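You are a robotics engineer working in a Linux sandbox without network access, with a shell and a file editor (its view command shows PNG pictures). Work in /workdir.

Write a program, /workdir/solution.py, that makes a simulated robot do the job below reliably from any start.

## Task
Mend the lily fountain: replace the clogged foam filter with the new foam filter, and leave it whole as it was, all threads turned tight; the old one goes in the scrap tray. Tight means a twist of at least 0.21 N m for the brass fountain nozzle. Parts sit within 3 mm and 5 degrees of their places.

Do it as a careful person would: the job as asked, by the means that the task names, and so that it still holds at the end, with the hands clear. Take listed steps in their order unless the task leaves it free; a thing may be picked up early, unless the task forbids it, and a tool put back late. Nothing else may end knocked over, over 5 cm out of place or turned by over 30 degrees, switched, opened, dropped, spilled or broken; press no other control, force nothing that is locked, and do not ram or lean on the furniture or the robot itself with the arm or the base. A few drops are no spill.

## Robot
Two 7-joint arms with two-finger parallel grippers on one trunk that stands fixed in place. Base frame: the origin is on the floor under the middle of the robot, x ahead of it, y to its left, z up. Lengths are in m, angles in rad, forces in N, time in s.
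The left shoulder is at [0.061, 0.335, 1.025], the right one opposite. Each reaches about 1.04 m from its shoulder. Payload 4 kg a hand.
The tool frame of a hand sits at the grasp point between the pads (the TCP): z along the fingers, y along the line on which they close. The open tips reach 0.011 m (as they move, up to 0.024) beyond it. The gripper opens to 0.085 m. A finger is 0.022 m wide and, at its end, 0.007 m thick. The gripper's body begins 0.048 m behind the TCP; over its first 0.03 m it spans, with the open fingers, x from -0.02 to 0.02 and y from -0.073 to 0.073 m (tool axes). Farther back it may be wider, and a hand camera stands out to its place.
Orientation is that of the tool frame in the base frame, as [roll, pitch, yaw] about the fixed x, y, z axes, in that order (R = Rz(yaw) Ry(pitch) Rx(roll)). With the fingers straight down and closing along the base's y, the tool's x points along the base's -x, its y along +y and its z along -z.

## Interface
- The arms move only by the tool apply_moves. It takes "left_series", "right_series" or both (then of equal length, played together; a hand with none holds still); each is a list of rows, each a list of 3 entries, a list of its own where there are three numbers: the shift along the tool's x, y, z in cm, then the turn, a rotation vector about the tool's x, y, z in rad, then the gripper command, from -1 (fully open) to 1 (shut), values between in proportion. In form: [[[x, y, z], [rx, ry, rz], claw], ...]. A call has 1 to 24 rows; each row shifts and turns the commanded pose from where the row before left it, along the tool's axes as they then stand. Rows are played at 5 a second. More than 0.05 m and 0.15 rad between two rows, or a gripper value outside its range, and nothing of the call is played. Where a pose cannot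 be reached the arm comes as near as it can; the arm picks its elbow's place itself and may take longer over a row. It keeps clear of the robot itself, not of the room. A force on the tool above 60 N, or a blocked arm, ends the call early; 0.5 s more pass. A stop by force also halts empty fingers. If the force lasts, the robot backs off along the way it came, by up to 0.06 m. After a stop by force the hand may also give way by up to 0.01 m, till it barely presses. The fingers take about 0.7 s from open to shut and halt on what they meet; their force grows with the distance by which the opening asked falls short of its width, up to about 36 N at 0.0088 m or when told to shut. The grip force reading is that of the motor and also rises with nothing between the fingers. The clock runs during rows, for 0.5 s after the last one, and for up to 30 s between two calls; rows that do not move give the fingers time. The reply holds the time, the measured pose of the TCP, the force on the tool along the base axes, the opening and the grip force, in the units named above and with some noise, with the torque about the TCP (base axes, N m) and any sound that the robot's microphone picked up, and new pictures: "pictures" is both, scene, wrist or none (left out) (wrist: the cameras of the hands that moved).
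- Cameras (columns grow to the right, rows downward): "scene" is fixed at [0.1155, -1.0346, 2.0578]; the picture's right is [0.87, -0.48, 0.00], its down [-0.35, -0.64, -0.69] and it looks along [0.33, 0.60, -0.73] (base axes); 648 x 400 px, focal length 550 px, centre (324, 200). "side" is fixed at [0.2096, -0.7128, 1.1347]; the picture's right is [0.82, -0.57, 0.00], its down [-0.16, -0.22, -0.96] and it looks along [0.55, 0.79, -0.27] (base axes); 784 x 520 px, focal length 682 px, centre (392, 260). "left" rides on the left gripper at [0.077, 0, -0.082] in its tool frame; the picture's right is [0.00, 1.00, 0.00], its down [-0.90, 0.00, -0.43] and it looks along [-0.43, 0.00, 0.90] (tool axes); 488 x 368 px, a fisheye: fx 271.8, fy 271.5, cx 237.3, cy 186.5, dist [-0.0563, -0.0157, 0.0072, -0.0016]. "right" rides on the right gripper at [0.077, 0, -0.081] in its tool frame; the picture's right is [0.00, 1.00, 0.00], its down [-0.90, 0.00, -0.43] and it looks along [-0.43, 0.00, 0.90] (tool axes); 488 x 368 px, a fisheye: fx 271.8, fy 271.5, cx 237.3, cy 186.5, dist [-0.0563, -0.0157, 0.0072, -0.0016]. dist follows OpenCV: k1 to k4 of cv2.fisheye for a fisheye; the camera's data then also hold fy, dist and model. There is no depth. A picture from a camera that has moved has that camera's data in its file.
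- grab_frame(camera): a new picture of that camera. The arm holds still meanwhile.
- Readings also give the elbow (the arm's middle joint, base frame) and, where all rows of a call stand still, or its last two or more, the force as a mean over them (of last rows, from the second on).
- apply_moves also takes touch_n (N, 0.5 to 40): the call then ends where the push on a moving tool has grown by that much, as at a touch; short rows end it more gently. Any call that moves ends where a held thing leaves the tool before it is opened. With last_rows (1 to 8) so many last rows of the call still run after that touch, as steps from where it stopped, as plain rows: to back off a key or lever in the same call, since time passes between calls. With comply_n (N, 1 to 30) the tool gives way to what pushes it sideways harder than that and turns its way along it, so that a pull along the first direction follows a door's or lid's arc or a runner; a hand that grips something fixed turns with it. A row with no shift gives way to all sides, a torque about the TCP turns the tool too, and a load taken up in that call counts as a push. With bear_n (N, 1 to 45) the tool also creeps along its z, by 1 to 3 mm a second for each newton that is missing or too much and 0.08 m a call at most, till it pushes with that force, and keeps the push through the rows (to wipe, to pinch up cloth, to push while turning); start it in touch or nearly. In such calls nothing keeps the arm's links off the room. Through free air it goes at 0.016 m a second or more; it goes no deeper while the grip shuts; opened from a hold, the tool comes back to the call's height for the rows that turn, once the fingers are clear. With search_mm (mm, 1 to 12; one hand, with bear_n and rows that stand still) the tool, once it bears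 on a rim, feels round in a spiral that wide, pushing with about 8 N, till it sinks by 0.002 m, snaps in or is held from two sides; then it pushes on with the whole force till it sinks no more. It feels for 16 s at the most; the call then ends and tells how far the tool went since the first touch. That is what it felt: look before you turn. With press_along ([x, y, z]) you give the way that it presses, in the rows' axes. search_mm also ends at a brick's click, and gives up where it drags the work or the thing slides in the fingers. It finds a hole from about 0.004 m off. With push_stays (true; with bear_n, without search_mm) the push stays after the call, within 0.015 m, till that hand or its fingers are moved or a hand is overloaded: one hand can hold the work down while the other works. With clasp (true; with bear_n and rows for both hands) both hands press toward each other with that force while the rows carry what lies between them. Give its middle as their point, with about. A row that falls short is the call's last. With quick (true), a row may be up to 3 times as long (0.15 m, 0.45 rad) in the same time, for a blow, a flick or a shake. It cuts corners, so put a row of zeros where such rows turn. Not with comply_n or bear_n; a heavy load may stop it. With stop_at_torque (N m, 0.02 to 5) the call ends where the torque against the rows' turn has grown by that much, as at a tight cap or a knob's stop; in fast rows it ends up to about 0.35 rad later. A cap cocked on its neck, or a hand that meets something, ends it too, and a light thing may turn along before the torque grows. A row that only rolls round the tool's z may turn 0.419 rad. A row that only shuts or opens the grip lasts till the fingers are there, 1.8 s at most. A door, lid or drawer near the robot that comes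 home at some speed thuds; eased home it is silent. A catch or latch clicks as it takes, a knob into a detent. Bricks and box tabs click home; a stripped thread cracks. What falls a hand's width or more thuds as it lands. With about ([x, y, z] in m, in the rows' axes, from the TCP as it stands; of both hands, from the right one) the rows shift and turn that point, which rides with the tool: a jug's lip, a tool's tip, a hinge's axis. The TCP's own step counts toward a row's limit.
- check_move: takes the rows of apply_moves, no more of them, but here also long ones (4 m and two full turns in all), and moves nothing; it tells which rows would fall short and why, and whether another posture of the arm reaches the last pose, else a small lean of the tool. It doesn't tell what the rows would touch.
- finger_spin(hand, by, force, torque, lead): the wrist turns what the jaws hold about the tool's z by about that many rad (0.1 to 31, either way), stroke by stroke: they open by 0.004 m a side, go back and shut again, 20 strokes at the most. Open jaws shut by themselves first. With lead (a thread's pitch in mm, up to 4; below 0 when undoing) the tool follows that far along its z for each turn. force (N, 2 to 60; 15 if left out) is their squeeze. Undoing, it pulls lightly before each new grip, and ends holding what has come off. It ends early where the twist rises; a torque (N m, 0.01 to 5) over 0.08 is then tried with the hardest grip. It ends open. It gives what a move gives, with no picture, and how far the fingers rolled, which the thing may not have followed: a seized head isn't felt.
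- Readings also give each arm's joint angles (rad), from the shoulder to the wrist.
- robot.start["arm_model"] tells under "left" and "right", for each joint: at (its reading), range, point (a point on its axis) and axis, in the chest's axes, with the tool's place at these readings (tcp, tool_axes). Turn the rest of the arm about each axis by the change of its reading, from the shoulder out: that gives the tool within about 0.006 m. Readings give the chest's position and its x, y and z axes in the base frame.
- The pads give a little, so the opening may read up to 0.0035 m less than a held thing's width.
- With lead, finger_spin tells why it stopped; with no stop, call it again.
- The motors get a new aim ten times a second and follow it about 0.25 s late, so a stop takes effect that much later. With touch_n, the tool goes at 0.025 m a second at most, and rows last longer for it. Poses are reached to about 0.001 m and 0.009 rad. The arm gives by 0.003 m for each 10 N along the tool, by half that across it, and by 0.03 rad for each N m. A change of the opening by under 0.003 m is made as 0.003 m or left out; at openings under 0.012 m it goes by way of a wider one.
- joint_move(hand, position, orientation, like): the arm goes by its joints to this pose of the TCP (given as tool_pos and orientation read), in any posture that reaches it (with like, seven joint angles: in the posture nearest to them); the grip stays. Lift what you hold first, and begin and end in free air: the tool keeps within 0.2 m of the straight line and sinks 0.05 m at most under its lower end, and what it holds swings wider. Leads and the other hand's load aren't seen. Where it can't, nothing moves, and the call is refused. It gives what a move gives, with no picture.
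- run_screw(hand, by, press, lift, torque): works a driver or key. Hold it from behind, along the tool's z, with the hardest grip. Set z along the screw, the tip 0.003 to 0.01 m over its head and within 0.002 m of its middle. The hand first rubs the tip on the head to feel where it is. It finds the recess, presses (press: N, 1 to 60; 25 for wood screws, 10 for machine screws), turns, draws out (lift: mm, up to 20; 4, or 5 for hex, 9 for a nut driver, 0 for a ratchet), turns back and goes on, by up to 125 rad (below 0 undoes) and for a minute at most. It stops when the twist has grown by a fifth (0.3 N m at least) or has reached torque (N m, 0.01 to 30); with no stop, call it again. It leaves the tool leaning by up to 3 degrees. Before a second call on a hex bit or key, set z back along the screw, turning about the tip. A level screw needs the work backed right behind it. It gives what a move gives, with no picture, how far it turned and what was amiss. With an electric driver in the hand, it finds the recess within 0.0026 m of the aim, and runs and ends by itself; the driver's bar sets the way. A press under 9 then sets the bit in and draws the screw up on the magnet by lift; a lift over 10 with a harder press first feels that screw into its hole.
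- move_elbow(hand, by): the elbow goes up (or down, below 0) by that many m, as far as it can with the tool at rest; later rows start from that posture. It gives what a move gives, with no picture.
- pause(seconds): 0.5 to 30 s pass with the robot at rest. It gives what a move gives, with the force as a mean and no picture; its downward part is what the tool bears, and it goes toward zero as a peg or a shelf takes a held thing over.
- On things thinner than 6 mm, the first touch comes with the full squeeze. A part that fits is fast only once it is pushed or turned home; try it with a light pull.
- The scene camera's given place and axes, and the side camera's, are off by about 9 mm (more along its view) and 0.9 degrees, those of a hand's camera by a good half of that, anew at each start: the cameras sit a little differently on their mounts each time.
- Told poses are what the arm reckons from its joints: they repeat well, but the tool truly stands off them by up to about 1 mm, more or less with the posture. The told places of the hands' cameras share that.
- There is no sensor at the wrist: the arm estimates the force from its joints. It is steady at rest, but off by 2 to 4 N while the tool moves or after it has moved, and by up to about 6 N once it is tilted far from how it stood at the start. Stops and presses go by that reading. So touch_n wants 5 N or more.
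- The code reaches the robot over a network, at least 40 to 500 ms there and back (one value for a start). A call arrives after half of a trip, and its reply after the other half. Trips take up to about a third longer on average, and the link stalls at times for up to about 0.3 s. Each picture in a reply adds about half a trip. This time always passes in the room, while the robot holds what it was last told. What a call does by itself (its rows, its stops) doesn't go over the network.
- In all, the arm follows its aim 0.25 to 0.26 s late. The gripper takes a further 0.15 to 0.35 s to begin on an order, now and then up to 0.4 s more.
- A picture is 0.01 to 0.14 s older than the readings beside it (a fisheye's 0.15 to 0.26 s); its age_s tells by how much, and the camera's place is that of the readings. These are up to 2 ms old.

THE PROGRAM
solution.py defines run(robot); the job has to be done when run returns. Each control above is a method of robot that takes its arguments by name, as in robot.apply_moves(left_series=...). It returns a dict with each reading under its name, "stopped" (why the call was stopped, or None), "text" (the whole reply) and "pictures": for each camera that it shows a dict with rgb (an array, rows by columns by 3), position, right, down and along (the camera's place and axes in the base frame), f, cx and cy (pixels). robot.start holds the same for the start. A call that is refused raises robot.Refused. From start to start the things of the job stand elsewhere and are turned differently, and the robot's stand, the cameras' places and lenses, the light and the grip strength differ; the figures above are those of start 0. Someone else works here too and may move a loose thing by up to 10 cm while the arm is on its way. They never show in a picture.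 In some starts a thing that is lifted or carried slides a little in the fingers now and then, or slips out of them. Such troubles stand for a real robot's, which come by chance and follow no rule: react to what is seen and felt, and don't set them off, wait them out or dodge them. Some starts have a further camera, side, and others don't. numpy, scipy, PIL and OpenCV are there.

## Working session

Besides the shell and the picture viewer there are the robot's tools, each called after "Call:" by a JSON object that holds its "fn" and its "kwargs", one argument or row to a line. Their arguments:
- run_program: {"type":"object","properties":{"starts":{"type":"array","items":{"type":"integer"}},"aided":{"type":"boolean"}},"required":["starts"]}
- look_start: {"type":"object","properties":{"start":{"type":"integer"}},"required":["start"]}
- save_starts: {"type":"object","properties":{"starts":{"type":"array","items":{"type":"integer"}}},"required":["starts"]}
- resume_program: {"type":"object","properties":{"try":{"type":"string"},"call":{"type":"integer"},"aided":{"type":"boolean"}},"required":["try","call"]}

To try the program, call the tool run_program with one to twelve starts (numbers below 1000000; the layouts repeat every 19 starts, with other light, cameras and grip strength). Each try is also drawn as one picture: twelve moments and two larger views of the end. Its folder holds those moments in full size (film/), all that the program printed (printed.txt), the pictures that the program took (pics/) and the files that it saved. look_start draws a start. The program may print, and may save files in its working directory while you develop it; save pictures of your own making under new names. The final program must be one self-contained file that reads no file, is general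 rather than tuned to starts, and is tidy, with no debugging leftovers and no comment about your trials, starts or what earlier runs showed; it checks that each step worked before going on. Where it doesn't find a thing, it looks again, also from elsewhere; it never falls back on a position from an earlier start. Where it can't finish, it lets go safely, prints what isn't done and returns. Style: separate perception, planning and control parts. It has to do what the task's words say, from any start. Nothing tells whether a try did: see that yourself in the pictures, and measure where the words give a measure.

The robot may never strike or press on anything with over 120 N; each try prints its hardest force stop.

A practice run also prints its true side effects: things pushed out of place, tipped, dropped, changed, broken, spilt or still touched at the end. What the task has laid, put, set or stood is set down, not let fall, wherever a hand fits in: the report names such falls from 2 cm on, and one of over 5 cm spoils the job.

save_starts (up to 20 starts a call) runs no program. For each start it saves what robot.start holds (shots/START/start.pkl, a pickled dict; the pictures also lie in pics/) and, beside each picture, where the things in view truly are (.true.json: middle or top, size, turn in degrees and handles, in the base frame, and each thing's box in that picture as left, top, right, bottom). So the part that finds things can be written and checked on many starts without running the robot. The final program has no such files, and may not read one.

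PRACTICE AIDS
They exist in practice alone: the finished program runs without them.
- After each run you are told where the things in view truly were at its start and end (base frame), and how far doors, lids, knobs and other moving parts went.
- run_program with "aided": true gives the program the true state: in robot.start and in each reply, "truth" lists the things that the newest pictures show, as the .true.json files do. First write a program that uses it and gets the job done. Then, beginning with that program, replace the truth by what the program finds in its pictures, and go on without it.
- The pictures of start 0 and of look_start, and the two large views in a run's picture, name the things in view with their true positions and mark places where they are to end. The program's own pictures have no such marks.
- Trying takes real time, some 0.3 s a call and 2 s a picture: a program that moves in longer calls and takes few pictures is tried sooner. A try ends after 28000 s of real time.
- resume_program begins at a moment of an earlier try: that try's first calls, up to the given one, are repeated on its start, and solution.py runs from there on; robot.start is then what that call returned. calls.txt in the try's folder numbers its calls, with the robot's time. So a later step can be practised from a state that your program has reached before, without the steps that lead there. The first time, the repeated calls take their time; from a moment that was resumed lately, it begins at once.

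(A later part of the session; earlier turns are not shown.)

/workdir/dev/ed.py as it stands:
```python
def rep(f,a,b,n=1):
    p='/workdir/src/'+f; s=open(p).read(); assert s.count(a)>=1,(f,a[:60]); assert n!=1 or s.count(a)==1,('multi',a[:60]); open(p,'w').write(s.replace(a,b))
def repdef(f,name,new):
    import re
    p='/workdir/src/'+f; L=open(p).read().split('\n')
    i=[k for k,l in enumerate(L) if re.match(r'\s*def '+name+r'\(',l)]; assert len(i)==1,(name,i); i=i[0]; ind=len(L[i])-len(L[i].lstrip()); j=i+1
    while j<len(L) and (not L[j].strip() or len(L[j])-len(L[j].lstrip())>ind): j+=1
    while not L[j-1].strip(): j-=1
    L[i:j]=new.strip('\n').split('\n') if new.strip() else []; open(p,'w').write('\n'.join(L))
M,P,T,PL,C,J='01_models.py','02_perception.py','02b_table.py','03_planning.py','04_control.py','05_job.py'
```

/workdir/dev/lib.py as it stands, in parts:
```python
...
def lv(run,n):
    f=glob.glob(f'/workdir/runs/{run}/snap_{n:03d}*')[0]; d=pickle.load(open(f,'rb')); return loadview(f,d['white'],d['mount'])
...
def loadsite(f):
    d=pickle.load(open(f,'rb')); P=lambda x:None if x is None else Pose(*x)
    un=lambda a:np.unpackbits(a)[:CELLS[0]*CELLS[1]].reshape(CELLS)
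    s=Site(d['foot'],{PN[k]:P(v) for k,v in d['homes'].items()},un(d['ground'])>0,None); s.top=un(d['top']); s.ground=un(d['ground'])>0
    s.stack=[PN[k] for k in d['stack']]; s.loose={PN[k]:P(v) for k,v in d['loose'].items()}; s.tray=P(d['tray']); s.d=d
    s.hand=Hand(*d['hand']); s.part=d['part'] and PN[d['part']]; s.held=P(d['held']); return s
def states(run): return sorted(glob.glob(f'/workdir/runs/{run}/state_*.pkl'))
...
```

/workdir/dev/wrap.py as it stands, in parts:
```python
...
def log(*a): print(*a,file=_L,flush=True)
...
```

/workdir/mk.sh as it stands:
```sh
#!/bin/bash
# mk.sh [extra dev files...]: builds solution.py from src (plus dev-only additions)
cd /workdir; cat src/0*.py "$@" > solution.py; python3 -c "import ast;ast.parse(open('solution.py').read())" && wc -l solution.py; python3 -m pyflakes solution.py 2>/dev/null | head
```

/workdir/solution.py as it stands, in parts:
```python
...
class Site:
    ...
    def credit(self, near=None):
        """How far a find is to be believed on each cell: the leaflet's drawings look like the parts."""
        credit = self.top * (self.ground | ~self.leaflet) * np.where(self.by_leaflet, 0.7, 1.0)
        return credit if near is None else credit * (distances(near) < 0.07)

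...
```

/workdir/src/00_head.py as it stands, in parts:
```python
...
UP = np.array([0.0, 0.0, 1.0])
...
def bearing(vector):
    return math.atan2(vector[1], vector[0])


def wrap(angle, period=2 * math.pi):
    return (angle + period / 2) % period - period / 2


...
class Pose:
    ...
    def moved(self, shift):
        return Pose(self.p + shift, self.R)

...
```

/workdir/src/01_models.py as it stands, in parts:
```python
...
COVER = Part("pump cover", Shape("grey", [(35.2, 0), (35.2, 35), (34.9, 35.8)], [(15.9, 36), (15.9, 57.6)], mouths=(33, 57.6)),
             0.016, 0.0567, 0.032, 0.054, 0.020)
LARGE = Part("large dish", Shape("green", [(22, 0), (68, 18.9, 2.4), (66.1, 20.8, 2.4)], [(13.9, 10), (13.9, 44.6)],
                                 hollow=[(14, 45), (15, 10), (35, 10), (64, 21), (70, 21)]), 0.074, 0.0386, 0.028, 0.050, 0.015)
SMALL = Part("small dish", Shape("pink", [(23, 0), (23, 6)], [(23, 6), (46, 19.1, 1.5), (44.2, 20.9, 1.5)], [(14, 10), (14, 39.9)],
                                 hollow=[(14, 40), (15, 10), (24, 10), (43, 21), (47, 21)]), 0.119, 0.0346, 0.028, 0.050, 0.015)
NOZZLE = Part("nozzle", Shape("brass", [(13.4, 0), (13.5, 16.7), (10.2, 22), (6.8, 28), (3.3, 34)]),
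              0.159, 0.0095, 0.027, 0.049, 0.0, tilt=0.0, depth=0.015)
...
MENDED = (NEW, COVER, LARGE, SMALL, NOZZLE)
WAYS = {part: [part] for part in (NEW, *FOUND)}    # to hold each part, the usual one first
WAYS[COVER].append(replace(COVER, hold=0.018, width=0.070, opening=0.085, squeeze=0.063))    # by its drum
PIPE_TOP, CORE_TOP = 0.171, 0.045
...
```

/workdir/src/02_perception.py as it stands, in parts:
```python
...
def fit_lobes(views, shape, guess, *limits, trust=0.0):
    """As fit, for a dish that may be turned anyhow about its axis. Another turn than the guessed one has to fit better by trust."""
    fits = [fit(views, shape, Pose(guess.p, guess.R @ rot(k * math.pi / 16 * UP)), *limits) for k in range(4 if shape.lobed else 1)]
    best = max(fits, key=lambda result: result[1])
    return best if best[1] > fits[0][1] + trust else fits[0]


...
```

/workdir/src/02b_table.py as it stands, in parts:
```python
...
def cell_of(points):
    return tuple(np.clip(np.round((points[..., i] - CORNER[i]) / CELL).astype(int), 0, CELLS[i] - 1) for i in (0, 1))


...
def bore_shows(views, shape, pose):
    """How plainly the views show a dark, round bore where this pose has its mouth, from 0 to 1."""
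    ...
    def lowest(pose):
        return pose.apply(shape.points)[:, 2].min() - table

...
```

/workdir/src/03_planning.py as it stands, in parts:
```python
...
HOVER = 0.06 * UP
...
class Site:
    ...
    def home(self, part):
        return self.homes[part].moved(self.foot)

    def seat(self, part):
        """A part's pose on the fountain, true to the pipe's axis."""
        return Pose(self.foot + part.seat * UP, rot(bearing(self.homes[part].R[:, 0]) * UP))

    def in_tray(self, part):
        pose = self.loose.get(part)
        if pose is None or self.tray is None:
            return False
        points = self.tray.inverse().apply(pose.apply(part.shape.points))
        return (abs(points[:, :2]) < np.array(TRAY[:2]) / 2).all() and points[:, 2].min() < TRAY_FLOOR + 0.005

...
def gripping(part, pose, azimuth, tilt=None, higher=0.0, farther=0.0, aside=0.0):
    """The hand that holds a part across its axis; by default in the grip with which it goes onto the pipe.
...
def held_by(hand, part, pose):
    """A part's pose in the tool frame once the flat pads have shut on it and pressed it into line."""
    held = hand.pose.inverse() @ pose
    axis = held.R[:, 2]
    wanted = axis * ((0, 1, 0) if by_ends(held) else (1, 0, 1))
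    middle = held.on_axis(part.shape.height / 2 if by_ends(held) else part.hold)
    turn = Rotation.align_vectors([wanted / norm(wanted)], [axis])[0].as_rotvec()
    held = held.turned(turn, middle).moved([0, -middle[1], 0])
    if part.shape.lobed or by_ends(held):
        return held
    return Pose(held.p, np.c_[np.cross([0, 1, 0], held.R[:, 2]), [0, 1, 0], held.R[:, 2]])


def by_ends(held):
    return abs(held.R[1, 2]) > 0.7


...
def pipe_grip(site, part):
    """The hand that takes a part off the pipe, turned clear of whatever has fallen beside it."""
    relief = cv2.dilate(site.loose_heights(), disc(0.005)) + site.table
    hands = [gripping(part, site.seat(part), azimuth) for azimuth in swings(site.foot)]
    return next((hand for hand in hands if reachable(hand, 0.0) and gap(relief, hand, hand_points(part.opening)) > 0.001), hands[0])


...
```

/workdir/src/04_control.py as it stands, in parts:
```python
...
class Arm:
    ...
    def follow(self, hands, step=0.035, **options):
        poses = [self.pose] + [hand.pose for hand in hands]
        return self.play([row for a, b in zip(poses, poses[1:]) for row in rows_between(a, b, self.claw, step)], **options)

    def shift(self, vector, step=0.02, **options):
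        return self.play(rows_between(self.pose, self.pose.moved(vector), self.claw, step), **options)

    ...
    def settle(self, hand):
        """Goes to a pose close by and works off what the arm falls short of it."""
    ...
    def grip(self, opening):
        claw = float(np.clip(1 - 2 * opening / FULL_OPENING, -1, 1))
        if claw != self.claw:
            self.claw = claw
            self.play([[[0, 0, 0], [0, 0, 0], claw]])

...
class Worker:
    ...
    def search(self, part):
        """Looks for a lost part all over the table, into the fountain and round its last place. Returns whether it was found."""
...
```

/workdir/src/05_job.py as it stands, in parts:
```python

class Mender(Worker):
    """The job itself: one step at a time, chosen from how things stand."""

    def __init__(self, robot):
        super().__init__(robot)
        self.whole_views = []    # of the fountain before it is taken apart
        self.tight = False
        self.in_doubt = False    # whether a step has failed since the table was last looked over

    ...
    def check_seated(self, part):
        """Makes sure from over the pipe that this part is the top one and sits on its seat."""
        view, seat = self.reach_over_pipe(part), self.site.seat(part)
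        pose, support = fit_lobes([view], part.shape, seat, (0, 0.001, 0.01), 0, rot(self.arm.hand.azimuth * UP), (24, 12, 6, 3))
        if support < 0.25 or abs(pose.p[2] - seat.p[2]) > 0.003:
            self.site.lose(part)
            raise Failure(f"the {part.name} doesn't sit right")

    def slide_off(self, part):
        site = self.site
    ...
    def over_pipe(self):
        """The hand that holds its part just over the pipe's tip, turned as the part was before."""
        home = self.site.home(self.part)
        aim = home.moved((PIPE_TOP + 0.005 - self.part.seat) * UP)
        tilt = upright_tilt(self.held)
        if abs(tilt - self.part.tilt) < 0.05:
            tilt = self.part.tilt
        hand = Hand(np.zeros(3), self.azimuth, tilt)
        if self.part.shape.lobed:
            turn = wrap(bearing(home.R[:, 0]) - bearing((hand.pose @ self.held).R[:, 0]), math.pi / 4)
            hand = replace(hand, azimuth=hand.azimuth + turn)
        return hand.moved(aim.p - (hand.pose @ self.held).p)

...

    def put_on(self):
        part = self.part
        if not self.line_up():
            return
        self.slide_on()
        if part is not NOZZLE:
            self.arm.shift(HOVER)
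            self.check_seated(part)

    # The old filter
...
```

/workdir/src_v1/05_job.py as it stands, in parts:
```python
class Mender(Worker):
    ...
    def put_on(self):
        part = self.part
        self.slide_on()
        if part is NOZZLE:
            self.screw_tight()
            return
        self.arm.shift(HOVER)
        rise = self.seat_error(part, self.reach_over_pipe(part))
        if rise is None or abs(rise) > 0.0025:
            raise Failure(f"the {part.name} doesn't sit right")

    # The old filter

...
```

Call:
{"fn": "run_program", "kwargs": {
  "starts": [355,350,359,360,361,362,363,364,365,366,367,368]
}}

```text
start 355: the program ran to its end; ended at 629 s after 381 calls; force stops 0; side effects: none; picture: runs/033_start355/film.png
truly, at the start (base frame, m): fountain basin middle [0.599, 0.169, 0.826], turned -83.0 degrees; new foam filter middle [0.557, 0.448, 0.752], turned -46.0 degrees; pump cover middle [0.599, 0.169, 0.785], turned -83.0 degrees; large lily dish middle [0.599, 0.169, 0.836], turned -83.0 degrees; small lily dish middle [0.599, 0.169, 0.879], turned -83.0 degrees; brass fountain nozzle middle [0.599, 0.169, 0.916], turned -83.0 degrees; scrap top [0.61, -0.077, 0.744], turned -74.0 degrees
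truly, at the end (base frame, m): fountain basin middle [0.598, 0.169, 0.826], turned -83.0 degrees; new foam filter middle [0.598, 0.169, 0.768], turned -74.0 degrees; pump cover middle [0.598, 0.169, 0.785], turned -83.0 degrees; large lily dish middle [0.599, 0.169, 0.836], turned -83.0 degrees; small lily dish middle [0.599, 0.169, 0.879], turned -87.0 degrees; brass fountain nozzle middle [0.598, 0.169, 0.916], turned 45.0 degrees; clogged foam filter middle [0.608, -0.075, 0.756], turned -102.0 degrees; scrap top [0.61, -0.077, 0.744], turned -74.0 degrees; scrap tray middle [0.61, -0.077, 0.751], turned -74.0 degrees
The fountain is mended and the clogged filter is in the scrap tray.

start 350: the program ran to its end; ended at 572 s after 363 calls; force stops 0; side effects: none; picture: runs/033_start350/film.png
truly, at the start (base frame, m): fountain basin middle [0.535, 0.114, 0.826], turned -80.0 degrees; new foam filter middle [0.592, 0.412, 0.752], turned -14.0 degrees; pump cover middle [0.535, 0.114, 0.785], turned -80.0 degrees; large lily dish middle [0.535, 0.114, 0.836], turned -80.0 degrees; small lily dish middle [0.535, 0.114, 0.879], turned -80.0 degrees; brass fountain nozzle middle [0.535, 0.114, 0.916], turned -80.0 degrees; scrap top [0.502, -0.114, 0.744], turned -80.0 degrees; scrap tray middle [0.502, -0.114, 0.751], turned -80.0 degrees
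truly, at the end (base frame, m): fountain basin middle [0.535, 0.114, 0.826], turned -80.0 degrees; new foam filter middle [0.534, 0.114, 0.768], turned -45.0 degrees; pump cover middle [0.534, 0.113, 0.785], turned -79.0 degrees; large lily dish middle [0.535, 0.114, 0.836], turned -79.0 degrees; small lily dish middle [0.535, 0.113, 0.879], turned -81.0 degrees; brass fountain nozzle middle [0.535, 0.114, 0.916], turned -22.0 degrees; clogged foam filter middle [0.503, -0.112, 0.756], turned -100.0 degrees; scrap top [0.502, -0.114, 0.744], turned -80.0 degrees; scrap tray middle [0.502, -0.114, 0.751], turned -80.0 degrees
The fountain is mended and the clogged filter is in the scrap tray.

start 359: the program ran to its end; ended at 732 s after 373 calls; force stops 0; side effects: none; picture: runs/033_start359/film.png
truly, at the start (base frame, m): fountain basin middle [0.576, 0.163, 0.826], turned -97.0 degrees; new foam filter middle [0.442, 0.367, 0.752], turned 77.0 degrees; pump cover middle [0.576, 0.163, 0.785], turned -97.0 degrees; large lily dish middle [0.576, 0.163, 0.836], turned -97.0 degrees; small lily dish middle [0.576, 0.163, 0.879], turned -97.0 degrees; brass fountain nozzle middle [0.576, 0.163, 0.916], turned -97.0 degrees; scrap top [0.516, -0.084, 0.744], turned -117.0 degrees; scrap tray middle [0.516, -0.084, 0.751], turned -117.0 degrees
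truly, at the end (base frame, m): fountain basin middle [0.576, 0.163, 0.826], turned -97.0 degrees; new foam filter middle [0.574, 0.163, 0.768], turned 22.0 degrees; pump cover middle [0.575, 0.163, 0.785], turned -101.0 degrees; large lily dish middle [0.576, 0.163, 0.836], turned -97.0 degrees; small lily dish middle [0.576, 0.163, 0.879], turned -101.0 degrees; brass fountain nozzle middle [0.576, 0.163, 0.916], turned 19.0 degrees; clogged foam filter middle [0.516, -0.082, 0.756], turned -121.0 degrees; scrap top [0.516, -0.084, 0.744], turned -117.0 degrees; scrap tray middle [0.516, -0.084, 0.751], turned -117.0 degrees
The fountain is mended and the clogged filter is in the scrap tray.

start 360: the program ran to its end; ended at 737 s after 394 calls; force stops 0; side effects: none; picture: runs/033_start360/film.png
truly, at the start (base frame, m): fountain basin middle [0.56, 0.197, 0.826], turned -52.0 degrees; new foam filter middle [0.609, 0.439, 0.752], turned -14.0 degrees; pump cover middle [0.56, 0.197, 0.785], turned -52.0 degrees; large lily dish middle [0.56, 0.197, 0.836], turned -52.0 degrees; small lily dish middle [0.56, 0.197, 0.879], turned -52.0 degrees; brass fountain nozzle middle [0.56, 0.197, 0.916], turned -52.0 degrees; scrap top [0.455, -0.061, 0.744], turned -63.0 degrees; scrap tray middle [0.455, -0.061, 0.751], turned -63.0 degrees; lily fountain leaflet middle [0.873, 0.297, 0.873], turned -89.0 degrees
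truly, at the end (base frame, m): fountain basin middle [0.56, 0.197, 0.826], turned -52.0 degrees; new foam filter middle [0.559, 0.198, 0.768], turned -37.0 degrees; pump cover middle [0.559, 0.197, 0.785], turned -66.0 degrees; large lily dish middle [0.559, 0.197, 0.836], turned -52.0 degrees; small lily dish middle [0.559, 0.197, 0.879], turned -51.0 degrees; brass fountain nozzle middle [0.56, 0.197, 0.916], turned 40.0 degrees; clogged foam filter middle [0.457, -0.057, 0.756], turned -81.0 degrees; scrap top [0.455, -0.061, 0.744], turned -63.0 degrees; scrap tray middle [0.455, -0.061, 0.751], turned -63.0 degrees
The fountain is mended and the clogged filter is in the scrap tray.

start 361: the program ran to its end; ended at 621 s after 397 calls; force stops 0; side effects: none; picture: runs/033_start361/film.png
truly, at the start (base frame, m): fountain basin middle [0.623, -0.028, 0.826], turned -83.0 degrees; new foam filter middle [0.694, 0.311, 0.752], turned -90.0 degrees; pump cover middle [0.623, -0.028, 0.785], turned -83.0 degrees; large lily dish middle [0.623, -0.028, 0.836], turned -83.0 degrees; small lily dish middle [0.623, -0.028, 0.879], turned -83.0 degrees; brass fountain nozzle middle [0.623, -0.028, 0.916], turned -83.0 degrees; scrap top [0.722, -0.259, 0.744], turned -58.0 degrees; scrap tray middle [0.722, -0.259, 0.751], turned -58.0 degrees
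truly, at the end (base frame, m): fountain basin middle [0.623, -0.028, 0.826], turned -83.0 degrees; new foam filter middle [0.623, -0.029, 0.768], turned -118.0 degrees; pump cover middle [0.623, -0.028, 0.785], turned -98.0 degrees; large lily dish middle [0.623, -0.028, 0.836], turned -82.0 degrees; small lily dish middle [0.623, -0.029, 0.879], turned -83.0 degrees; brass fountain nozzle middle [0.623, -0.028, 0.916], turned -66.0 degrees; clogged foam filter middle [0.719, -0.257, 0.756], turned -92.0 degrees; scrap top [0.722, -0.259, 0.744], turned -58.0 degrees
The fountain is mended and the clogged filter is in the scrap tray.

start 362: the program ran to its end; ended at 655 s after 389 calls; force stops 0; side effects: none; picture: runs/033_start362/film.png
truly, at the start (base frame, m): fountain basin middle [0.634, 0.16, 0.826], turned -126.0 degrees; new foam filter middle [0.676, 0.371, 0.752], turned 122.0 degrees; pump cover middle [0.634, 0.16, 0.785], turned -126.0 degrees; large lily dish middle [0.634, 0.16, 0.836], turned -126.0 degrees; small lily dish middle [0.634, 0.16, 0.879], turned -126.0 degrees; brass fountain nozzle middle [0.634, 0.16, 0.916], turned -126.0 degrees; scrap top [0.611, -0.083, 0.744], turned -106.0 degrees; scrap tray middle [0.611, -0.083, 0.751], turned -106.0 degrees
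truly, at the end (base frame, m): fountain basin middle [0.634, 0.16, 0.826], turned -126.0 degrees; new foam filter middle [0.634, 0.159, 0.768], turned 103.0 degrees; pump cover middle [0.633, 0.159, 0.785], turned -126.0 degrees; large lily dish middle [0.633, 0.159, 0.836], turned -133.0 degrees; small lily dish middle [0.634, 0.16, 0.879], turned -126.0 degrees; brass fountain nozzle middle [0.634, 0.16, 0.916], turned 49.0 degrees; clogged foam filter middle [0.61, -0.085, 0.756], turned -147.0 degrees; scrap top [0.611, -0.083, 0.744], turned -106.0 degrees; scrap tray middle [0.611, -0.083, 0.751], turned -106.0 degrees
The fountain is mended and the clogged filter is in the scrap tray.

start 363: the program ran to its end; ended at 578 s after 343 calls; force stops 0; side effects: none; picture: runs/033_start363/film.png
truly, at the start (base frame, m): fountain basin middle [0.732, 0.145, 0.826], turned -88.0 degrees; new foam filter middle [0.564, 0.367, 0.752], turned 5.0 degrees; pump cover middle [0.732, 0.145, 0.785], turned -88.0 degrees; large lily dish middle [0.732, 0.145, 0.836], turned -88.0 degrees; small lily dish middle [0.732, 0.145, 0.879], turned -88.0 degrees; brass fountain nozzle middle [0.732, 0.145, 0.916], turned -88.0 degrees; scrap top [0.738, -0.08, 0.744], turned -92.0 degrees; scrap tray middle [0.738, -0.08, 0.751], turned -92.0 degrees
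truly, at the end (base frame, m): fountain basin middle [0.732, 0.145, 0.826], turned -88.0 degrees; new foam filter middle [0.731, 0.145, 0.768], turned -10.0 degrees; pump cover middle [0.732, 0.145, 0.785], turned -88.0 degrees; large lily dish middle [0.732, 0.146, 0.836], turned -88.0 degrees; small lily dish middle [0.732, 0.145, 0.879], turned -88.0 degrees; brass fountain nozzle middle [0.732, 0.145, 0.916], turned -38.0 degrees; clogged foam filter middle [0.735, -0.077, 0.756], turned -103.0 degrees; scrap top [0.738, -0.08, 0.744], turned -92.0 degrees
The fountain is mended and the clogged filter is in the scrap tray.

start 364: the program ran to its end; ended at 607 s after 355 calls; force stops 0; side effects: none; picture: runs/033_start364/film.png
truly, at the start (base frame, m): fountain basin middle [0.712, 0.135, 0.826], turned -60.0 degrees; new foam filter middle [0.707, 0.409, 0.752], turned -63.0 degrees; pump cover middle [0.712, 0.135, 0.785], turned -60.0 degrees; large lily dish middle [0.712, 0.135, 0.836], turned -60.0 degrees; small lily dish middle [0.712, 0.135, 0.879], turned -60.0 degrees; brass fountain nozzle middle [0.712, 0.135, 0.916], turned -60.0 degrees; scrap top [0.794, -0.12, 0.744], turned -127.0 degrees
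truly, at the end (base frame, m): fountain basin middle [0.712, 0.135, 0.826], turned -60.0 degrees; new foam filter middle [0.711, 0.136, 0.768], turned -91.0 degrees; pump cover middle [0.711, 0.135, 0.785], turned -61.0 degrees; large lily dish middle [0.711, 0.136, 0.836], turned -60.0 degrees; small lily dish middle [0.712, 0.136, 0.879], turned -60.0 degrees; brass fountain nozzle middle [0.712, 0.135, 0.916], turned -22.0 degrees; clogged foam filter middle [0.794, -0.12, 0.756], turned -75.0 degrees; scrap top [0.794, -0.12, 0.744], turned -127.0 degrees
The fountain is mended and the clogged filter is in the scrap tray.

start 365: the program ran to its end; ended at 572 s after 353 calls; force stops 0; side effects: none; picture: runs/033_start365/film.png
truly, at the start (base frame, m): fountain basin middle [0.579, 0.007, 0.826], turned -86.0 degrees; new foam filter middle [0.464, 0.182, 0.752], turned -88.0 degrees; pump cover middle [0.579, 0.007, 0.785], turned -86.0 degrees; large lily dish middle [0.579, 0.007, 0.836], turned -86.0 degrees; small lily dish middle [0.579, 0.007, 0.879], turned -86.0 degrees; brass fountain nozzle middle [0.579, 0.007, 0.916], turned -86.0 degrees; scrap top [0.576, -0.212, 0.744], turned -92.0 degrees; scrap tray middle [0.576, -0.212, 0.751], turned -92.0 degrees
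truly, at the end (base frame, m): fountain basin middle [0.579, 0.007, 0.826], turned -86.0 degrees; new foam filter middle [0.579, 0.006, 0.768], turned -112.0 degrees; pump cover middle [0.579, 0.007, 0.785], turned -85.0 degrees; large lily dish middle [0.579, 0.006, 0.836], turned -86.0 degrees; small lily dish middle [0.579, 0.006, 0.879], turned -85.0 degrees; brass fountain nozzle middle [0.579, 0.007, 0.916], turned 104.0 degrees; clogged foam filter middle [0.576, -0.213, 0.756], turned -100.0 degrees; scrap top [0.576, -0.212, 0.744], turned -92.0 degrees
The fountain is mended and the clogged filter is in the scrap tray.

start 366: the program ran to its end; ended at 597 s after 370 calls; force stops 0; side effects: none; picture: runs/033_start366/film.png
truly, at the start (base frame, m): fountain basin middle [0.562, 0.024, 0.826], turned -127.0 degrees; new foam filter middle [0.563, 0.263, 0.752], turned -62.0 degrees; pump cover middle [0.562, 0.024, 0.785], turned -127.0 degrees; large lily dish middle [0.562, 0.024, 0.836], turned -127.0 degrees; small lily dish middle [0.562, 0.024, 0.879], turned -127.0 degrees; brass fountain nozzle middle [0.562, 0.024, 0.916], turned -127.0 degrees; scrap top [0.661, -0.262, 0.744], turned -81.0 degrees; scrap tray middle [0.661, -0.262, 0.751], turned -81.0 degrees
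truly, at the end (base frame, m): fountain basin middle [0.561, 0.025, 0.826], turned -127.0 degrees; new foam filter middle [0.561, 0.024, 0.768], turned -83.0 degrees; pump cover middle [0.561, 0.025, 0.785], turned -127.0 degrees; large lily dish middle [0.561, 0.025, 0.836], turned -123.0 degrees; small lily dish middle [0.562, 0.025, 0.879], turned -127.0 degrees; brass fountain nozzle middle [0.561, 0.025, 0.916], turned 35.0 degrees; clogged foam filter middle [0.66, -0.262, 0.756], turned -140.0 degrees; scrap top [0.661, -0.262, 0.744], turned -81.0 degrees
The fountain is mended and the clogged filter is in the scrap tray.

start 367: the program ran to its end; ended at 611 s after 374 calls; force stops 0; side effects: none; picture: runs/033_start367/film.png
truly, at the start (base frame, m): fountain basin middle [0.719, 0.105, 0.826], turned -90.0 degrees; new foam filter middle [0.691, 0.277, 0.752], turned -129.0 degrees; pump cover middle [0.719, 0.105, 0.785], turned -90.0 degrees; large lily dish middle [0.719, 0.105, 0.836], turned -90.0 degrees; small lily dish middle [0.719, 0.105, 0.879], turned -90.0 degrees; brass fountain nozzle middle [0.719, 0.105, 0.916], turned -90.0 degrees; scrap top [0.611, -0.104, 0.744], turned -74.0 degrees; scrap tray middle [0.611, -0.104, 0.751], turned -74.0 degrees
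truly, at the end (base frame, m): fountain basin middle [0.719, 0.105, 0.826], turned -90.0 degrees; new foam filter middle [0.718, 0.105, 0.768], turned -128.0 degrees; pump cover middle [0.719, 0.105, 0.785], turned -90.0 degrees; large lily dish middle [0.719, 0.104, 0.836], turned -90.0 degrees; small lily dish middle [0.719, 0.105, 0.879], turned -92.0 degrees; brass fountain nozzle middle [0.719, 0.105, 0.916], turned 24.0 degrees; clogged foam filter middle [0.609, -0.103, 0.756], turned -110.0 degrees; scrap top [0.611, -0.104, 0.744], turned -74.0 degrees; scrap tray middle [0.611, -0.104, 0.751], turned -74.0 degrees
The fountain is mended and the clogged filter is in the scrap tray.

start 368: the program ran to its end; ended at 615 s after 364 calls; force stops 0; side effects: none; picture: runs/033_start368/film.png
truly, at the start (base frame, m): fountain basin middle [0.581, 0.164, 0.826], turned -98.0 degrees; new foam filter middle [0.631, 0.357, 0.752], turned -43.0 degrees; pump cover middle [0.581, 0.164, 0.785], turned -98.0 degrees; large lily dish middle [0.581, 0.164, 0.836], turned -98.0 degrees; small lily dish middle [0.581, 0.164, 0.879], turned -98.0 degrees; brass fountain nozzle middle [0.581, 0.164, 0.916], turned -98.0 degrees; scrap top [0.562, -0.159, 0.744], turned -88.0 degrees; scrap tray middle [0.562, -0.159, 0.751], turned -88.0 degrees
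truly, at the end (base frame, m): fountain basin middle [0.581, 0.164, 0.826], turned -98.0 degrees; new foam filter middle [0.58, 0.164, 0.768], turned -66.0 degrees; pump cover middle [0.581, 0.163, 0.785], turned -99.0 degrees; large lily dish middle [0.581, 0.164, 0.836], turned -98.0 degrees; small lily dish middle [0.58, 0.163, 0.879], turned -97.0 degrees; brass fountain nozzle middle [0.581, 0.164, 0.916], turned 25.0 degrees; clogged foam filter middle [0.561, -0.157, 0.756], turned -124.0 degrees; scrap top [0.562, -0.159, 0.744], turned -88.0 degrees
The fountain is mended and the clogged filter is in the scrap tray.
```

```bash
cd /workdir; export OMP_NUM_THREADS=1; cat > dev/yaw.py <<'E'
# the dishes' turn on the pipe in each look from over it, against the turn at the survey
exec(open('/workdir/dev/lib.py').read())
import re
for run in sys.argv[1:]:
    S=[(int(f[-7:-4]),f) for f in states(run)]; L=open(f'runs/{run}/log.txt').read().split('\n'); call=0; out=[]; stack=[]
    s=loadsite(S[-1][1])
    for l in L:
        m=re.match(r'#(\d+)',l)
        if m: call=int(m[1])
        if 'slide_on>feel' in l: out.append('feel')
        if 'let_go>grip' in l: out.append('go')
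        m=re.search(r'snap (\d+) (reach_over_pipe|nozzle_rise)',l)
        if m:
            v=lv(run,int(m[1])); t=''
            for p in (LARGE,SMALL):
                pose,sup=fit_lobes([v],p.shape,s.seat(p),0.001)
                if sup>0.4: t+=f'{p.name[0]}{math.degrees(wrap(bearing(pose.R[:,0])-bearing(s.seat(p).R[:,0]),math.pi/4)):+.0f}'
            out.append(f'#{call}:{t}')
    print(run,' '.join(out))
E
python3 dev/yaw.py 031_start348 031_start349 031_start353 033_start362 031_start357 033_start359
```

```text
031_start348 #21:l+0s+0 go go go go #80:l+0s+0 go #103:l+0 go #123: go #144: go go #192: feel go #247: go #274:l-2 go go #318:l-1s+2 go #341:l-2s+1 #344:l-2s+1 #358:l-3s-7 #361:l-3s-7 #369:l-3s-8 #372:l-3s-8 #378:l-3s-7 #381:l-3s-7 #395:l-3s-13 #398:l-3s-13
031_start349 #21:l-0s-0 go go go go go #76:l+0s-0 go #99:l+0 go #123: go #148: go go #196: feel go #225: go #247:l+0 go #300:l-20s-3 go #323:l-20s-2 #326:l-20s-2 #333:l-20s-3 #336:l-20s-3 #342:l-20s-2 #345:l-20s-2 #352:l-20s-2 #355:l-20s-2 #361:l-20s-3 #364:l-21s-3 #378:l-21s-2 #381:l-20s-3
031_start353 #21:l-0s-0 go go go go go #90:l+0s-0 go #110:l-0 go #132: go #154: go go #202: feel go #231: go #254:l+1 go #278:l+1s+1 go #305:l+2s+7 #308:l+1s+7 #315:l+1s+7 #318:l+1s+7 #335:l+1s+7 #338:l+1s+7 #345:l+1s+7 #348:l+1s+7 #359:l+1s+7 #362:l+1s+7 #377:l+1s+7 #380:l+1s+7
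033_start362 #25:l-1s+0 go go go go go #91:l-0s+0 go #112:l-0 go #132: go #154: go go #204: go #232: feel go #259:l-7 go #283:l-7s-0 go #306:l-7s-0 #309:l-8s-0 #326:l-8s-1 #329:l-8s-1 #340:l-7s-0 #343:l-8s-1 #349:l-8s-0 #352:l-7s-1 #363:l-8s-0 #366:l-7s-1 #381:l-8s-0 #384:l-8s-0
031_start357 #21:l+0s+0 go go go go go #86:l+0s+0 go #109:l-0 go #129: go #150: go go #201: go #229: feel go #255:l+0 feel go #280:l+1s+5 go #307:l+1s+4 #310:l+1s+5 #316:l+1s+5 #319:l+1s+5 #325:l+1s+5 #328:l+1s+5 #338:l+1s+5 #341:l+1s+5 #348:l+1s+5 #351:l+1s+5 #363:l+1s+5 #366:l+1s+5
033_start359 #21:l+0s-0 go go go go go #85:l+0s-0 go #105:l-0 go #125: go #146: go go #201: go #229: go #256:l+0 feel go #280:l+0s-3 go #303:l+0s-4 #306:l+0s-4 #315:l+0s-4 #318:l+0s-4 #328:l+0s-4 #331:l+0s-3 #342:l+0s-3 #345:l-0s-4 #365:l+0s-3 #368:l+0s-3
```

```bash
cd /workdir; cp -r src /tmp/src_033; cat > /tmp/e.py <<'E'
exec(open('dev/ed.py').read())
rep(PL,"    if part.shape.lobed or by_ends(held):\n        return held\n","    if part in KEEP_TURN or by_ends(held):\n        return held\n")
rep(M,"WAYS = {part","KEEP_TURN = (COVER, LARGE, SMALL)             # these go back turned about the pipe as they were\nWAYS = {part")
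rep(PL,'''    def in_tray(self, part):''','''    def turn_home(self, part, pose):
        """The least turn about the upright that brings a part's lobes from this pose to where they were."""
        return wrap(bearing(self.homes[part].R[:, 0]) - bearing(pose.R[:, 0]), math.pi / 4) if part in KEEP_TURN else 0.0

    def in_tray(self, part):''')
rep(J,'''        home = self.site.home(self.part)
        aim = home.moved((PIPE_TOP + 0.005 - self.part.seat) * UP)
''','''        aim = self.site.home(self.part).moved((PIPE_TOP + 0.005 - self.part.seat) * UP)
''')
rep(J,'''        if self.part.shape.lobed:
            turn = wrap(bearing(home.R[:, 0]) - bearing((hand.pose @ self.held).R[:, 0]), math.pi / 4)
            hand = replace(hand, azimuth=hand.azimuth + turn)
''','''        hand = replace(hand, azimuth=hand.azimuth + self.site.turn_home(self.part, hand.pose @ self.held))
''')
rep(J,'''top one and sits on its seat."""''','''top one and sits on its seat. Returns its pose."""''')
rep(J,'''doesn't sit right")
''','''doesn't sit right")
        return pose
''')
rep(J,'''    def put_on(self):
''','''    def turn_on_pipe(self, part, turn):
        """Turns the top part about the pipe, raised a little so that it drags nothing along."""
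        arm, seat = self.arm, self.site.seat(part)
        hand = pipe_grip(self.site, part)
        arm.settle(hand)
        arm.grip(part.squeeze)
        arm.shift(0.002 * UP)
        arm.follow([gripping(part, seat.moved(0.002 * UP), hand.azimuth + turn * share) for share in (0.25, 0.5, 0.75, 1.0)])
        arm.shift(-0.002 * UP)
        arm.grip(part.width + 0.009)
        arm.shift(HOVER)

    def put_on(self):
''')
rep(J,'''        if part is not NOZZLE:
            self.arm.shift(HOVER)
            self.check_seated(part)
''','''        if part is NOZZLE:
            return
        self.arm.shift(HOVER)
        for tries_left in (2, 1, 0):
            turn = self.site.turn_home(part, self.check_seated(part))
            if abs(turn) < TURN_TOL or not tries_left:
                break
            self.turn_on_pipe(part, turn)
''')
rep(J,"class Mender(Worker):","TURN_TOL = 0.045\n\n\nclass Mender(Worker):")
E
python3 /tmp/e.py; cat dev/wrap.py | sed -n 1,200p | grep -n "drops\|def \|wrap" | head -40; grep -n "def wrap" -A3 src/00_head.py
```

```text
8:def log(*a): print(*a,file=_L,flush=True)
9:def _tr(part):
11:def _err(part,pose):
16:    def __init__(s,r): s.r=r; s.start=r.start; s.Refused=r.Refused
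17:    def __getattr__(s,name):
18:        def call(**kw):
29:def _hook(cls,name,after):
31:    def w(self,*a,**k):
38:def _fe(m): 
49:def _pp(p): return None if p is None else (p.p,p.R)
50:def _dump(s,f):
54:def _state(s,r):
59:    def _mk(f,_n=_n):
60:        def w(*a,**k):
67:def _i(s,r): _init(s,r); _M[0]=s
69:# deliberate drops, to practise the recovery
72:_D=_json.load(open('/workdir/dev/drops.json')).get(_K)
75:    def _p(s):
89:    def _t(s,goal):
102:    def _s(s):
107:def run(robot):
46:def wrap(angle, period=2 * math.pi):
47-    return (angle + period / 2) % period - period / 2
48-
49-
```

```bash
cd /workdir; cat > dev/askew.py <<'E'


_over = Mender.over_pipe
def _askew(s):
    h = _over(s)
    if not s.part.shape.lobed: return h
    aim = (h.pose @ s.held).p; h = replace(h, azimuth=h.azimuth + (0.3 if s.part is LARGE else -0.3))
    return h.moved(aim - (h.pose @ s.held).p)
Mender.over_pipe = _askew
E
./mk.sh dev/askew.py dev/wrap.py
```

```text
2016 solution.py
```

Call:
{"fn": "run_program", "kwargs": {
  "starts": [361,363,358,360],
  "aided": true
}}

```text
start 361: the program ran to its end; ended at 582 s after 373 calls; force stops 0; side effects: none; picture: runs/034_start361/film.png
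truly, at the start (base frame, m): fountain basin middle [0.623, -0.028, 0.826], turned -83.0 degrees; new foam filter middle [0.694, 0.311, 0.752], turned -90.0 degrees; pump cover middle [0.623, -0.028, 0.785], turned -83.0 degrees; large lily dish middle [0.623, -0.028, 0.836], turned -83.0 degrees; small lily dish middle [0.623, -0.028, 0.879], turned -83.0 degrees; brass fountain nozzle middle [0.623, -0.028, 0.916], turned -83.0 degrees; scrap top [0.722, -0.259, 0.744], turned -58.0 degrees; scrap tray middle [0.722, -0.259, 0.751], turned -58.0 degrees
truly, at the end (base frame, m): fountain basin middle [0.623, -0.028, 0.826], turned -83.0 degrees; new foam filter middle [0.624, -0.028, 0.768], turned -114.0 degrees; pump cover middle [0.623, -0.029, 0.785], turned -82.0 degrees; large lily dish middle [0.623, -0.028, 0.836], turned -83.0 degrees; small lily dish middle [0.624, -0.028, 0.879], turned -83.0 degrees; brass fountain nozzle middle [0.623, -0.028, 0.916], turned -66.0 degrees; clogged foam filter middle [0.719, -0.258, 0.756], turned -92.0 degrees; scrap top [0.722, -0.259, 0.744], turned -58.0 degrees
The fountain is mended and the clogged filter is in the scrap tray.

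start 363: the program ran to its end; ended at 616 s after 372 calls; force stops 0; side effects: none; picture: runs/034_start363/film.png
truly, at the start (base frame, m): fountain basin middle [0.732, 0.145, 0.826], turned -88.0 degrees; new foam filter middle [0.564, 0.367, 0.752], turned 5.0 degrees; pump cover middle [0.732, 0.145, 0.785], turned -88.0 degrees; large lily dish middle [0.732, 0.145, 0.836], turned -88.0 degrees; small lily dish middle [0.732, 0.145, 0.879], turned -88.0 degrees; brass fountain nozzle middle [0.732, 0.145, 0.916], turned -88.0 degrees; scrap top [0.738, -0.08, 0.744], turned -92.0 degrees; scrap tray middle [0.738, -0.08, 0.751], turned -92.0 degrees
truly, at the end (base frame, m): fountain basin middle [0.732, 0.145, 0.826], turned -88.0 degrees; new foam filter middle [0.731, 0.145, 0.768], turned -11.0 degrees; pump cover middle [0.731, 0.145, 0.785], turned -88.0 degrees; large lily dish middle [0.732, 0.146, 0.836], turned -87.0 degrees; small lily dish middle [0.732, 0.145, 0.879], turned -87.0 degrees; brass fountain nozzle middle [0.732, 0.145, 0.916], turned -34.0 degrees; clogged foam filter middle [0.736, -0.08, 0.756], turned -103.0 degrees; scrap top [0.738, -0.08, 0.744], turned -92.0 degrees
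The fountain is mended and the clogged filter is in the scrap tray.

start 358: the program ran to its end; ended at 809 s after 421 calls; force stops 0; side effects: none; picture: runs/034_start358/film.png
truly, at the start (base frame, m): fountain basin middle [0.499, 0.042, 0.826], turned -81.0 degrees; new foam filter middle [0.445, 0.299, 0.752], turned 89.0 degrees; pump cover middle [0.499, 0.042, 0.785], turned -81.0 degrees; large lily dish middle [0.499, 0.042, 0.836], turned -81.0 degrees; small lily dish middle [0.499, 0.042, 0.879], turned -81.0 degrees; brass fountain nozzle middle [0.499, 0.042, 0.916], turned -81.0 degrees; scrap top [0.532, -0.21, 0.744], turned -119.0 degrees; scrap tray middle [0.532, -0.21, 0.751], turned -119.0 degrees
truly, at the end (base frame, m): fountain basin middle [0.499, 0.042, 0.826], turned -81.0 degrees; new foam filter middle [0.498, 0.042, 0.768], turned 37.0 degrees; pump cover middle [0.499, 0.042, 0.785], turned -80.0 degrees; large lily dish middle [0.499, 0.042, 0.836], turned -82.0 degrees; small lily dish middle [0.5, 0.042, 0.879], turned -81.0 degrees; brass fountain nozzle middle [0.499, 0.042, 0.916], turned -14.0 degrees; clogged foam filter middle [0.53, -0.208, 0.756], turned -97.0 degrees; scrap top [0.532, -0.21, 0.744], turned -119.0 degrees; lily fountain leaflet middle [0.75, 0.031, 0.873], turned -89.0 degrees
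The fountain is mended and the clogged filter is in the scrap tray.

start 360: the program ran to its end; ended at 799 s after 425 calls; force stops 0; side effects: none; picture: runs/034_start360/film.png
truly, at the start (base frame, m): fountain basin middle [0.56, 0.197, 0.826], turned -52.0 degrees; new foam filter middle [0.609, 0.439, 0.752], turned -14.0 degrees; pump cover middle [0.56, 0.197, 0.785], turned -52.0 degrees; large lily dish middle [0.56, 0.197, 0.836], turned -52.0 degrees; small lily dish middle [0.56, 0.197, 0.879], turned -52.0 degrees; brass fountain nozzle middle [0.56, 0.197, 0.916], turned -52.0 degrees; scrap top [0.455, -0.061, 0.744], turned -63.0 degrees; scrap tray middle [0.455, -0.061, 0.751], turned -63.0 degrees; lily fountain leaflet middle [0.873, 0.297, 0.873], turned -89.0 degrees
truly, at the end (base frame, m): fountain basin middle [0.56, 0.198, 0.826], turned -52.0 degrees; new foam filter middle [0.56, 0.197, 0.768], turned -34.0 degrees; pump cover middle [0.56, 0.198, 0.785], turned -46.0 degrees; large lily dish middle [0.56, 0.198, 0.836], turned -55.0 degrees; small lily dish middle [0.559, 0.197, 0.879], turned -52.0 degrees; brass fountain nozzle middle [0.56, 0.198, 0.916], turned 130.0 degrees; clogged foam filter middle [0.457, -0.059, 0.756], turned -81.0 degrees; scrap top [0.455, -0.061, 0.744], turned -63.0 degrees; scrap tray middle [0.455, -0.061, 0.751], turned -63.0 degrees
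The fountain is mended and the clogged filter is in the scrap tray.
```

```bash
cd /workdir; cat > /tmp/e.py <<'E'
exec(open('dev/ed.py').read())
rep(J,"TURN_TOL = 0.045\n\n\n","")
rep(J,'''        if part is NOZZLE:
            return
        self.arm.shift(HOVER)
        for tries_left in (2, 1, 0):
            turn = self.site.turn_home(part, self.check_seated(part))
            if abs(turn) < TURN_TOL or not tries_left:
                break
            self.turn_on_pipe(part, turn)
''','''        if part is not NOZZLE:
            self.arm.shift(HOVER)
            self.square_up(part, self.check_seated(part))
''')
repdef(J,'turn_on_pipe','''    def square_up(self, part, pose):
        """Turns the top part back if it has spun on the pipe; raised a little, so that it drags nothing along."""
        site, arm = self.site, self.arm
        for _ in range(2):
            turn = site.turn_home(part, pose)
            if abs(turn) < 0.045:
                return
            hand, raised = pipe_grip(site, part), site.seat(part).moved(0.002 * UP)
            arm.settle(hand)
            arm.grip(part.squeeze)
            arm.follow([gripping(part, raised, hand.azimuth + turn * share) for share in np.linspace(0, 1, 5)])
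            arm.shift(-0.002 * UP)
            arm.grip(part.width + 0.009)
            arm.shift(HOVER)
            pose = self.check_seated(part)''')
E
python3 /tmp/e.py; ./mk.sh; awk 'length>130' solution.py | wc -l; awk 'length>135{print FILENAME":"FNR": "length}' src/*.py; grep -n -i "truth\|open(\|pickle\|debug\|TODO\|start [0-9]\|trial\|earlier run" solution.py; grep -c "print(" solution.py; sed -n 18,200p src/00_head.py; python3 - <<'E'
import ast,re
s=open('/workdir/solution.py').read(); t=ast.parse(s)
names=[n.name for n in ast.walk(t) if isinstance(n,(ast.FunctionDef,ast.ClassDef))]+[x.id for n in t.body if isinstance(n,ast.Assign) for g in n.targets for x in ast.walk(g) if isinstance(x,ast.Name)]
print('unused:',[n for n in names if len(re.findall(r'\b'+n+r'\b',s))<2 and not n.startswith('__')])
E
```

```text
1890 solution.py
13
src/02b_table.py:145: 138
7

UP = np.array([0.0, 0.0, 1.0])


class Failure(Exception):
    """A step of the job could not be done."""


class Lost(Exception):
    """The held part has left the fingers."""


def rot(vector):
    return Rotation.from_rotvec(vector).as_matrix()


def rotvec(matrix):
    return Rotation.from_matrix(matrix).as_rotvec()


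def heading(angle):
    return np.array([math.cos(angle), math.sin(angle), 0.0])


def bearing(vector):
    return math.atan2(vector[1], vector[0])


def wrap(angle, period=2 * math.pi):
    return (angle + period / 2) % period - period / 2


def flat(vector):
    return np.array([vector[0], vector[1], 0.0])


def norm(vector):
    return float(np.linalg.norm(vector))


@dataclass
class Pose:
    """A rigid placement. A part's origin is the middle of its foot, its z the axis of its bore."""
    p: np.ndarray
    R: np.ndarray = field(default_factory=lambda: np.eye(3))

    def __matmul__(self, other):
        return Pose(self.p + self.R @ other.p, self.R @ other.R)

    def inverse(self):
        return Pose(-self.R.T @ self.p, self.R.T)

    def apply(self, points):
        return points @ self.R.T + self.p

    def moved(self, shift):
        return Pose(self.p + shift, self.R)

    def turned(self, vector, about):
        turn = rot(vector)
        return Pose(about + turn @ (self.p - about), turn @ self.R)

    def on_axis(self, height):
        return self.p + height * self.R[:, 2]

    @property
    def lean(self):
        return math.acos(np.clip(self.R[2, 2], -1, 1))


unused: []
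```

```bash
cd /workdir; ls; wc -l solution.py; awk 'length>130{print FILENAME": "FNR": "length}' src/*.py; sed -n 140,150p src/02b_table.py; cat mk.sh
```

```text
dev
good_021.py
lg.sh
mk.sh
pics
runs
shots
solution.py
src
src_v1
start0
1890 solution.py
src/01_models.py: 67: 131
src/02_perception.py: 223: 132
src/02_perception.py: 224: 132
src/02b_table.py: 50: 132
src/02b_table.py: 145: 138
src/02b_table.py: 153: 134
src/03_planning.py: 253: 135
src/03_planning.py: 260: 133
src/03_planning.py: 276: 132
src/04_control.py: 117: 133
src/04_control.py: 139: 132
src/05_job.py: 294: 131
src/05_job.py: 316: 133

    def merit(result):
        """A squat part's outline is much the same at two leans and either way up, so other signs count too."""
        pose, support = result
        stance = 0.04 * (abs(pose.R[2, 2]) > 0.99) + 0.06 * (pose.R[2, 2] > 0)
        return support * credit[cell_of(pose.p)] * (1 + 0.6 * bore_shows(views, shape, pose)) + stance + 20 * min(lowest(pose) + 0.003, 0)

    def ranked(fits):
        return sorted(((pose, support) for pose, support in fits if credit[cell_of(pose.p)] and -0.008 < lowest(pose) < 0.18),
                      key=merit, reverse=True)

#!/bin/bash
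# mk.sh [extra dev files...]: builds solution.py from src (plus dev-only additions)
cd /workdir; cat src/0*.py "$@" > solution.py; python3 -c "import ast;ast.parse(open('solution.py').read())" && wc -l solution.py; python3 -m pyflakes solution.py 2>/dev/null | head
```

```bash
cd /workdir; python3 - <<'E'
p='src/02b_table.py'
s=open(p).read()
old="""        return support * credit[cell_of(pose.p)] * (1 + 0.6 * bore_shows(views, shape, pose)) + stance + 20 * min(lowest(pose) + 0.003, 0)
"""
new="""        sunk = 20 * min(lowest(pose) + 0.003, 0)
        return support * credit[cell_of(pose.p)] * (1 + 0.6 * bore_shows(views, shape, pose)) + stance + sunk
"""
assert old in s
open(p,'w').write(s.replace(old,new))
E
./mk.sh; cp solution.py cand_035.py
```

```text
1891 solution.py
```

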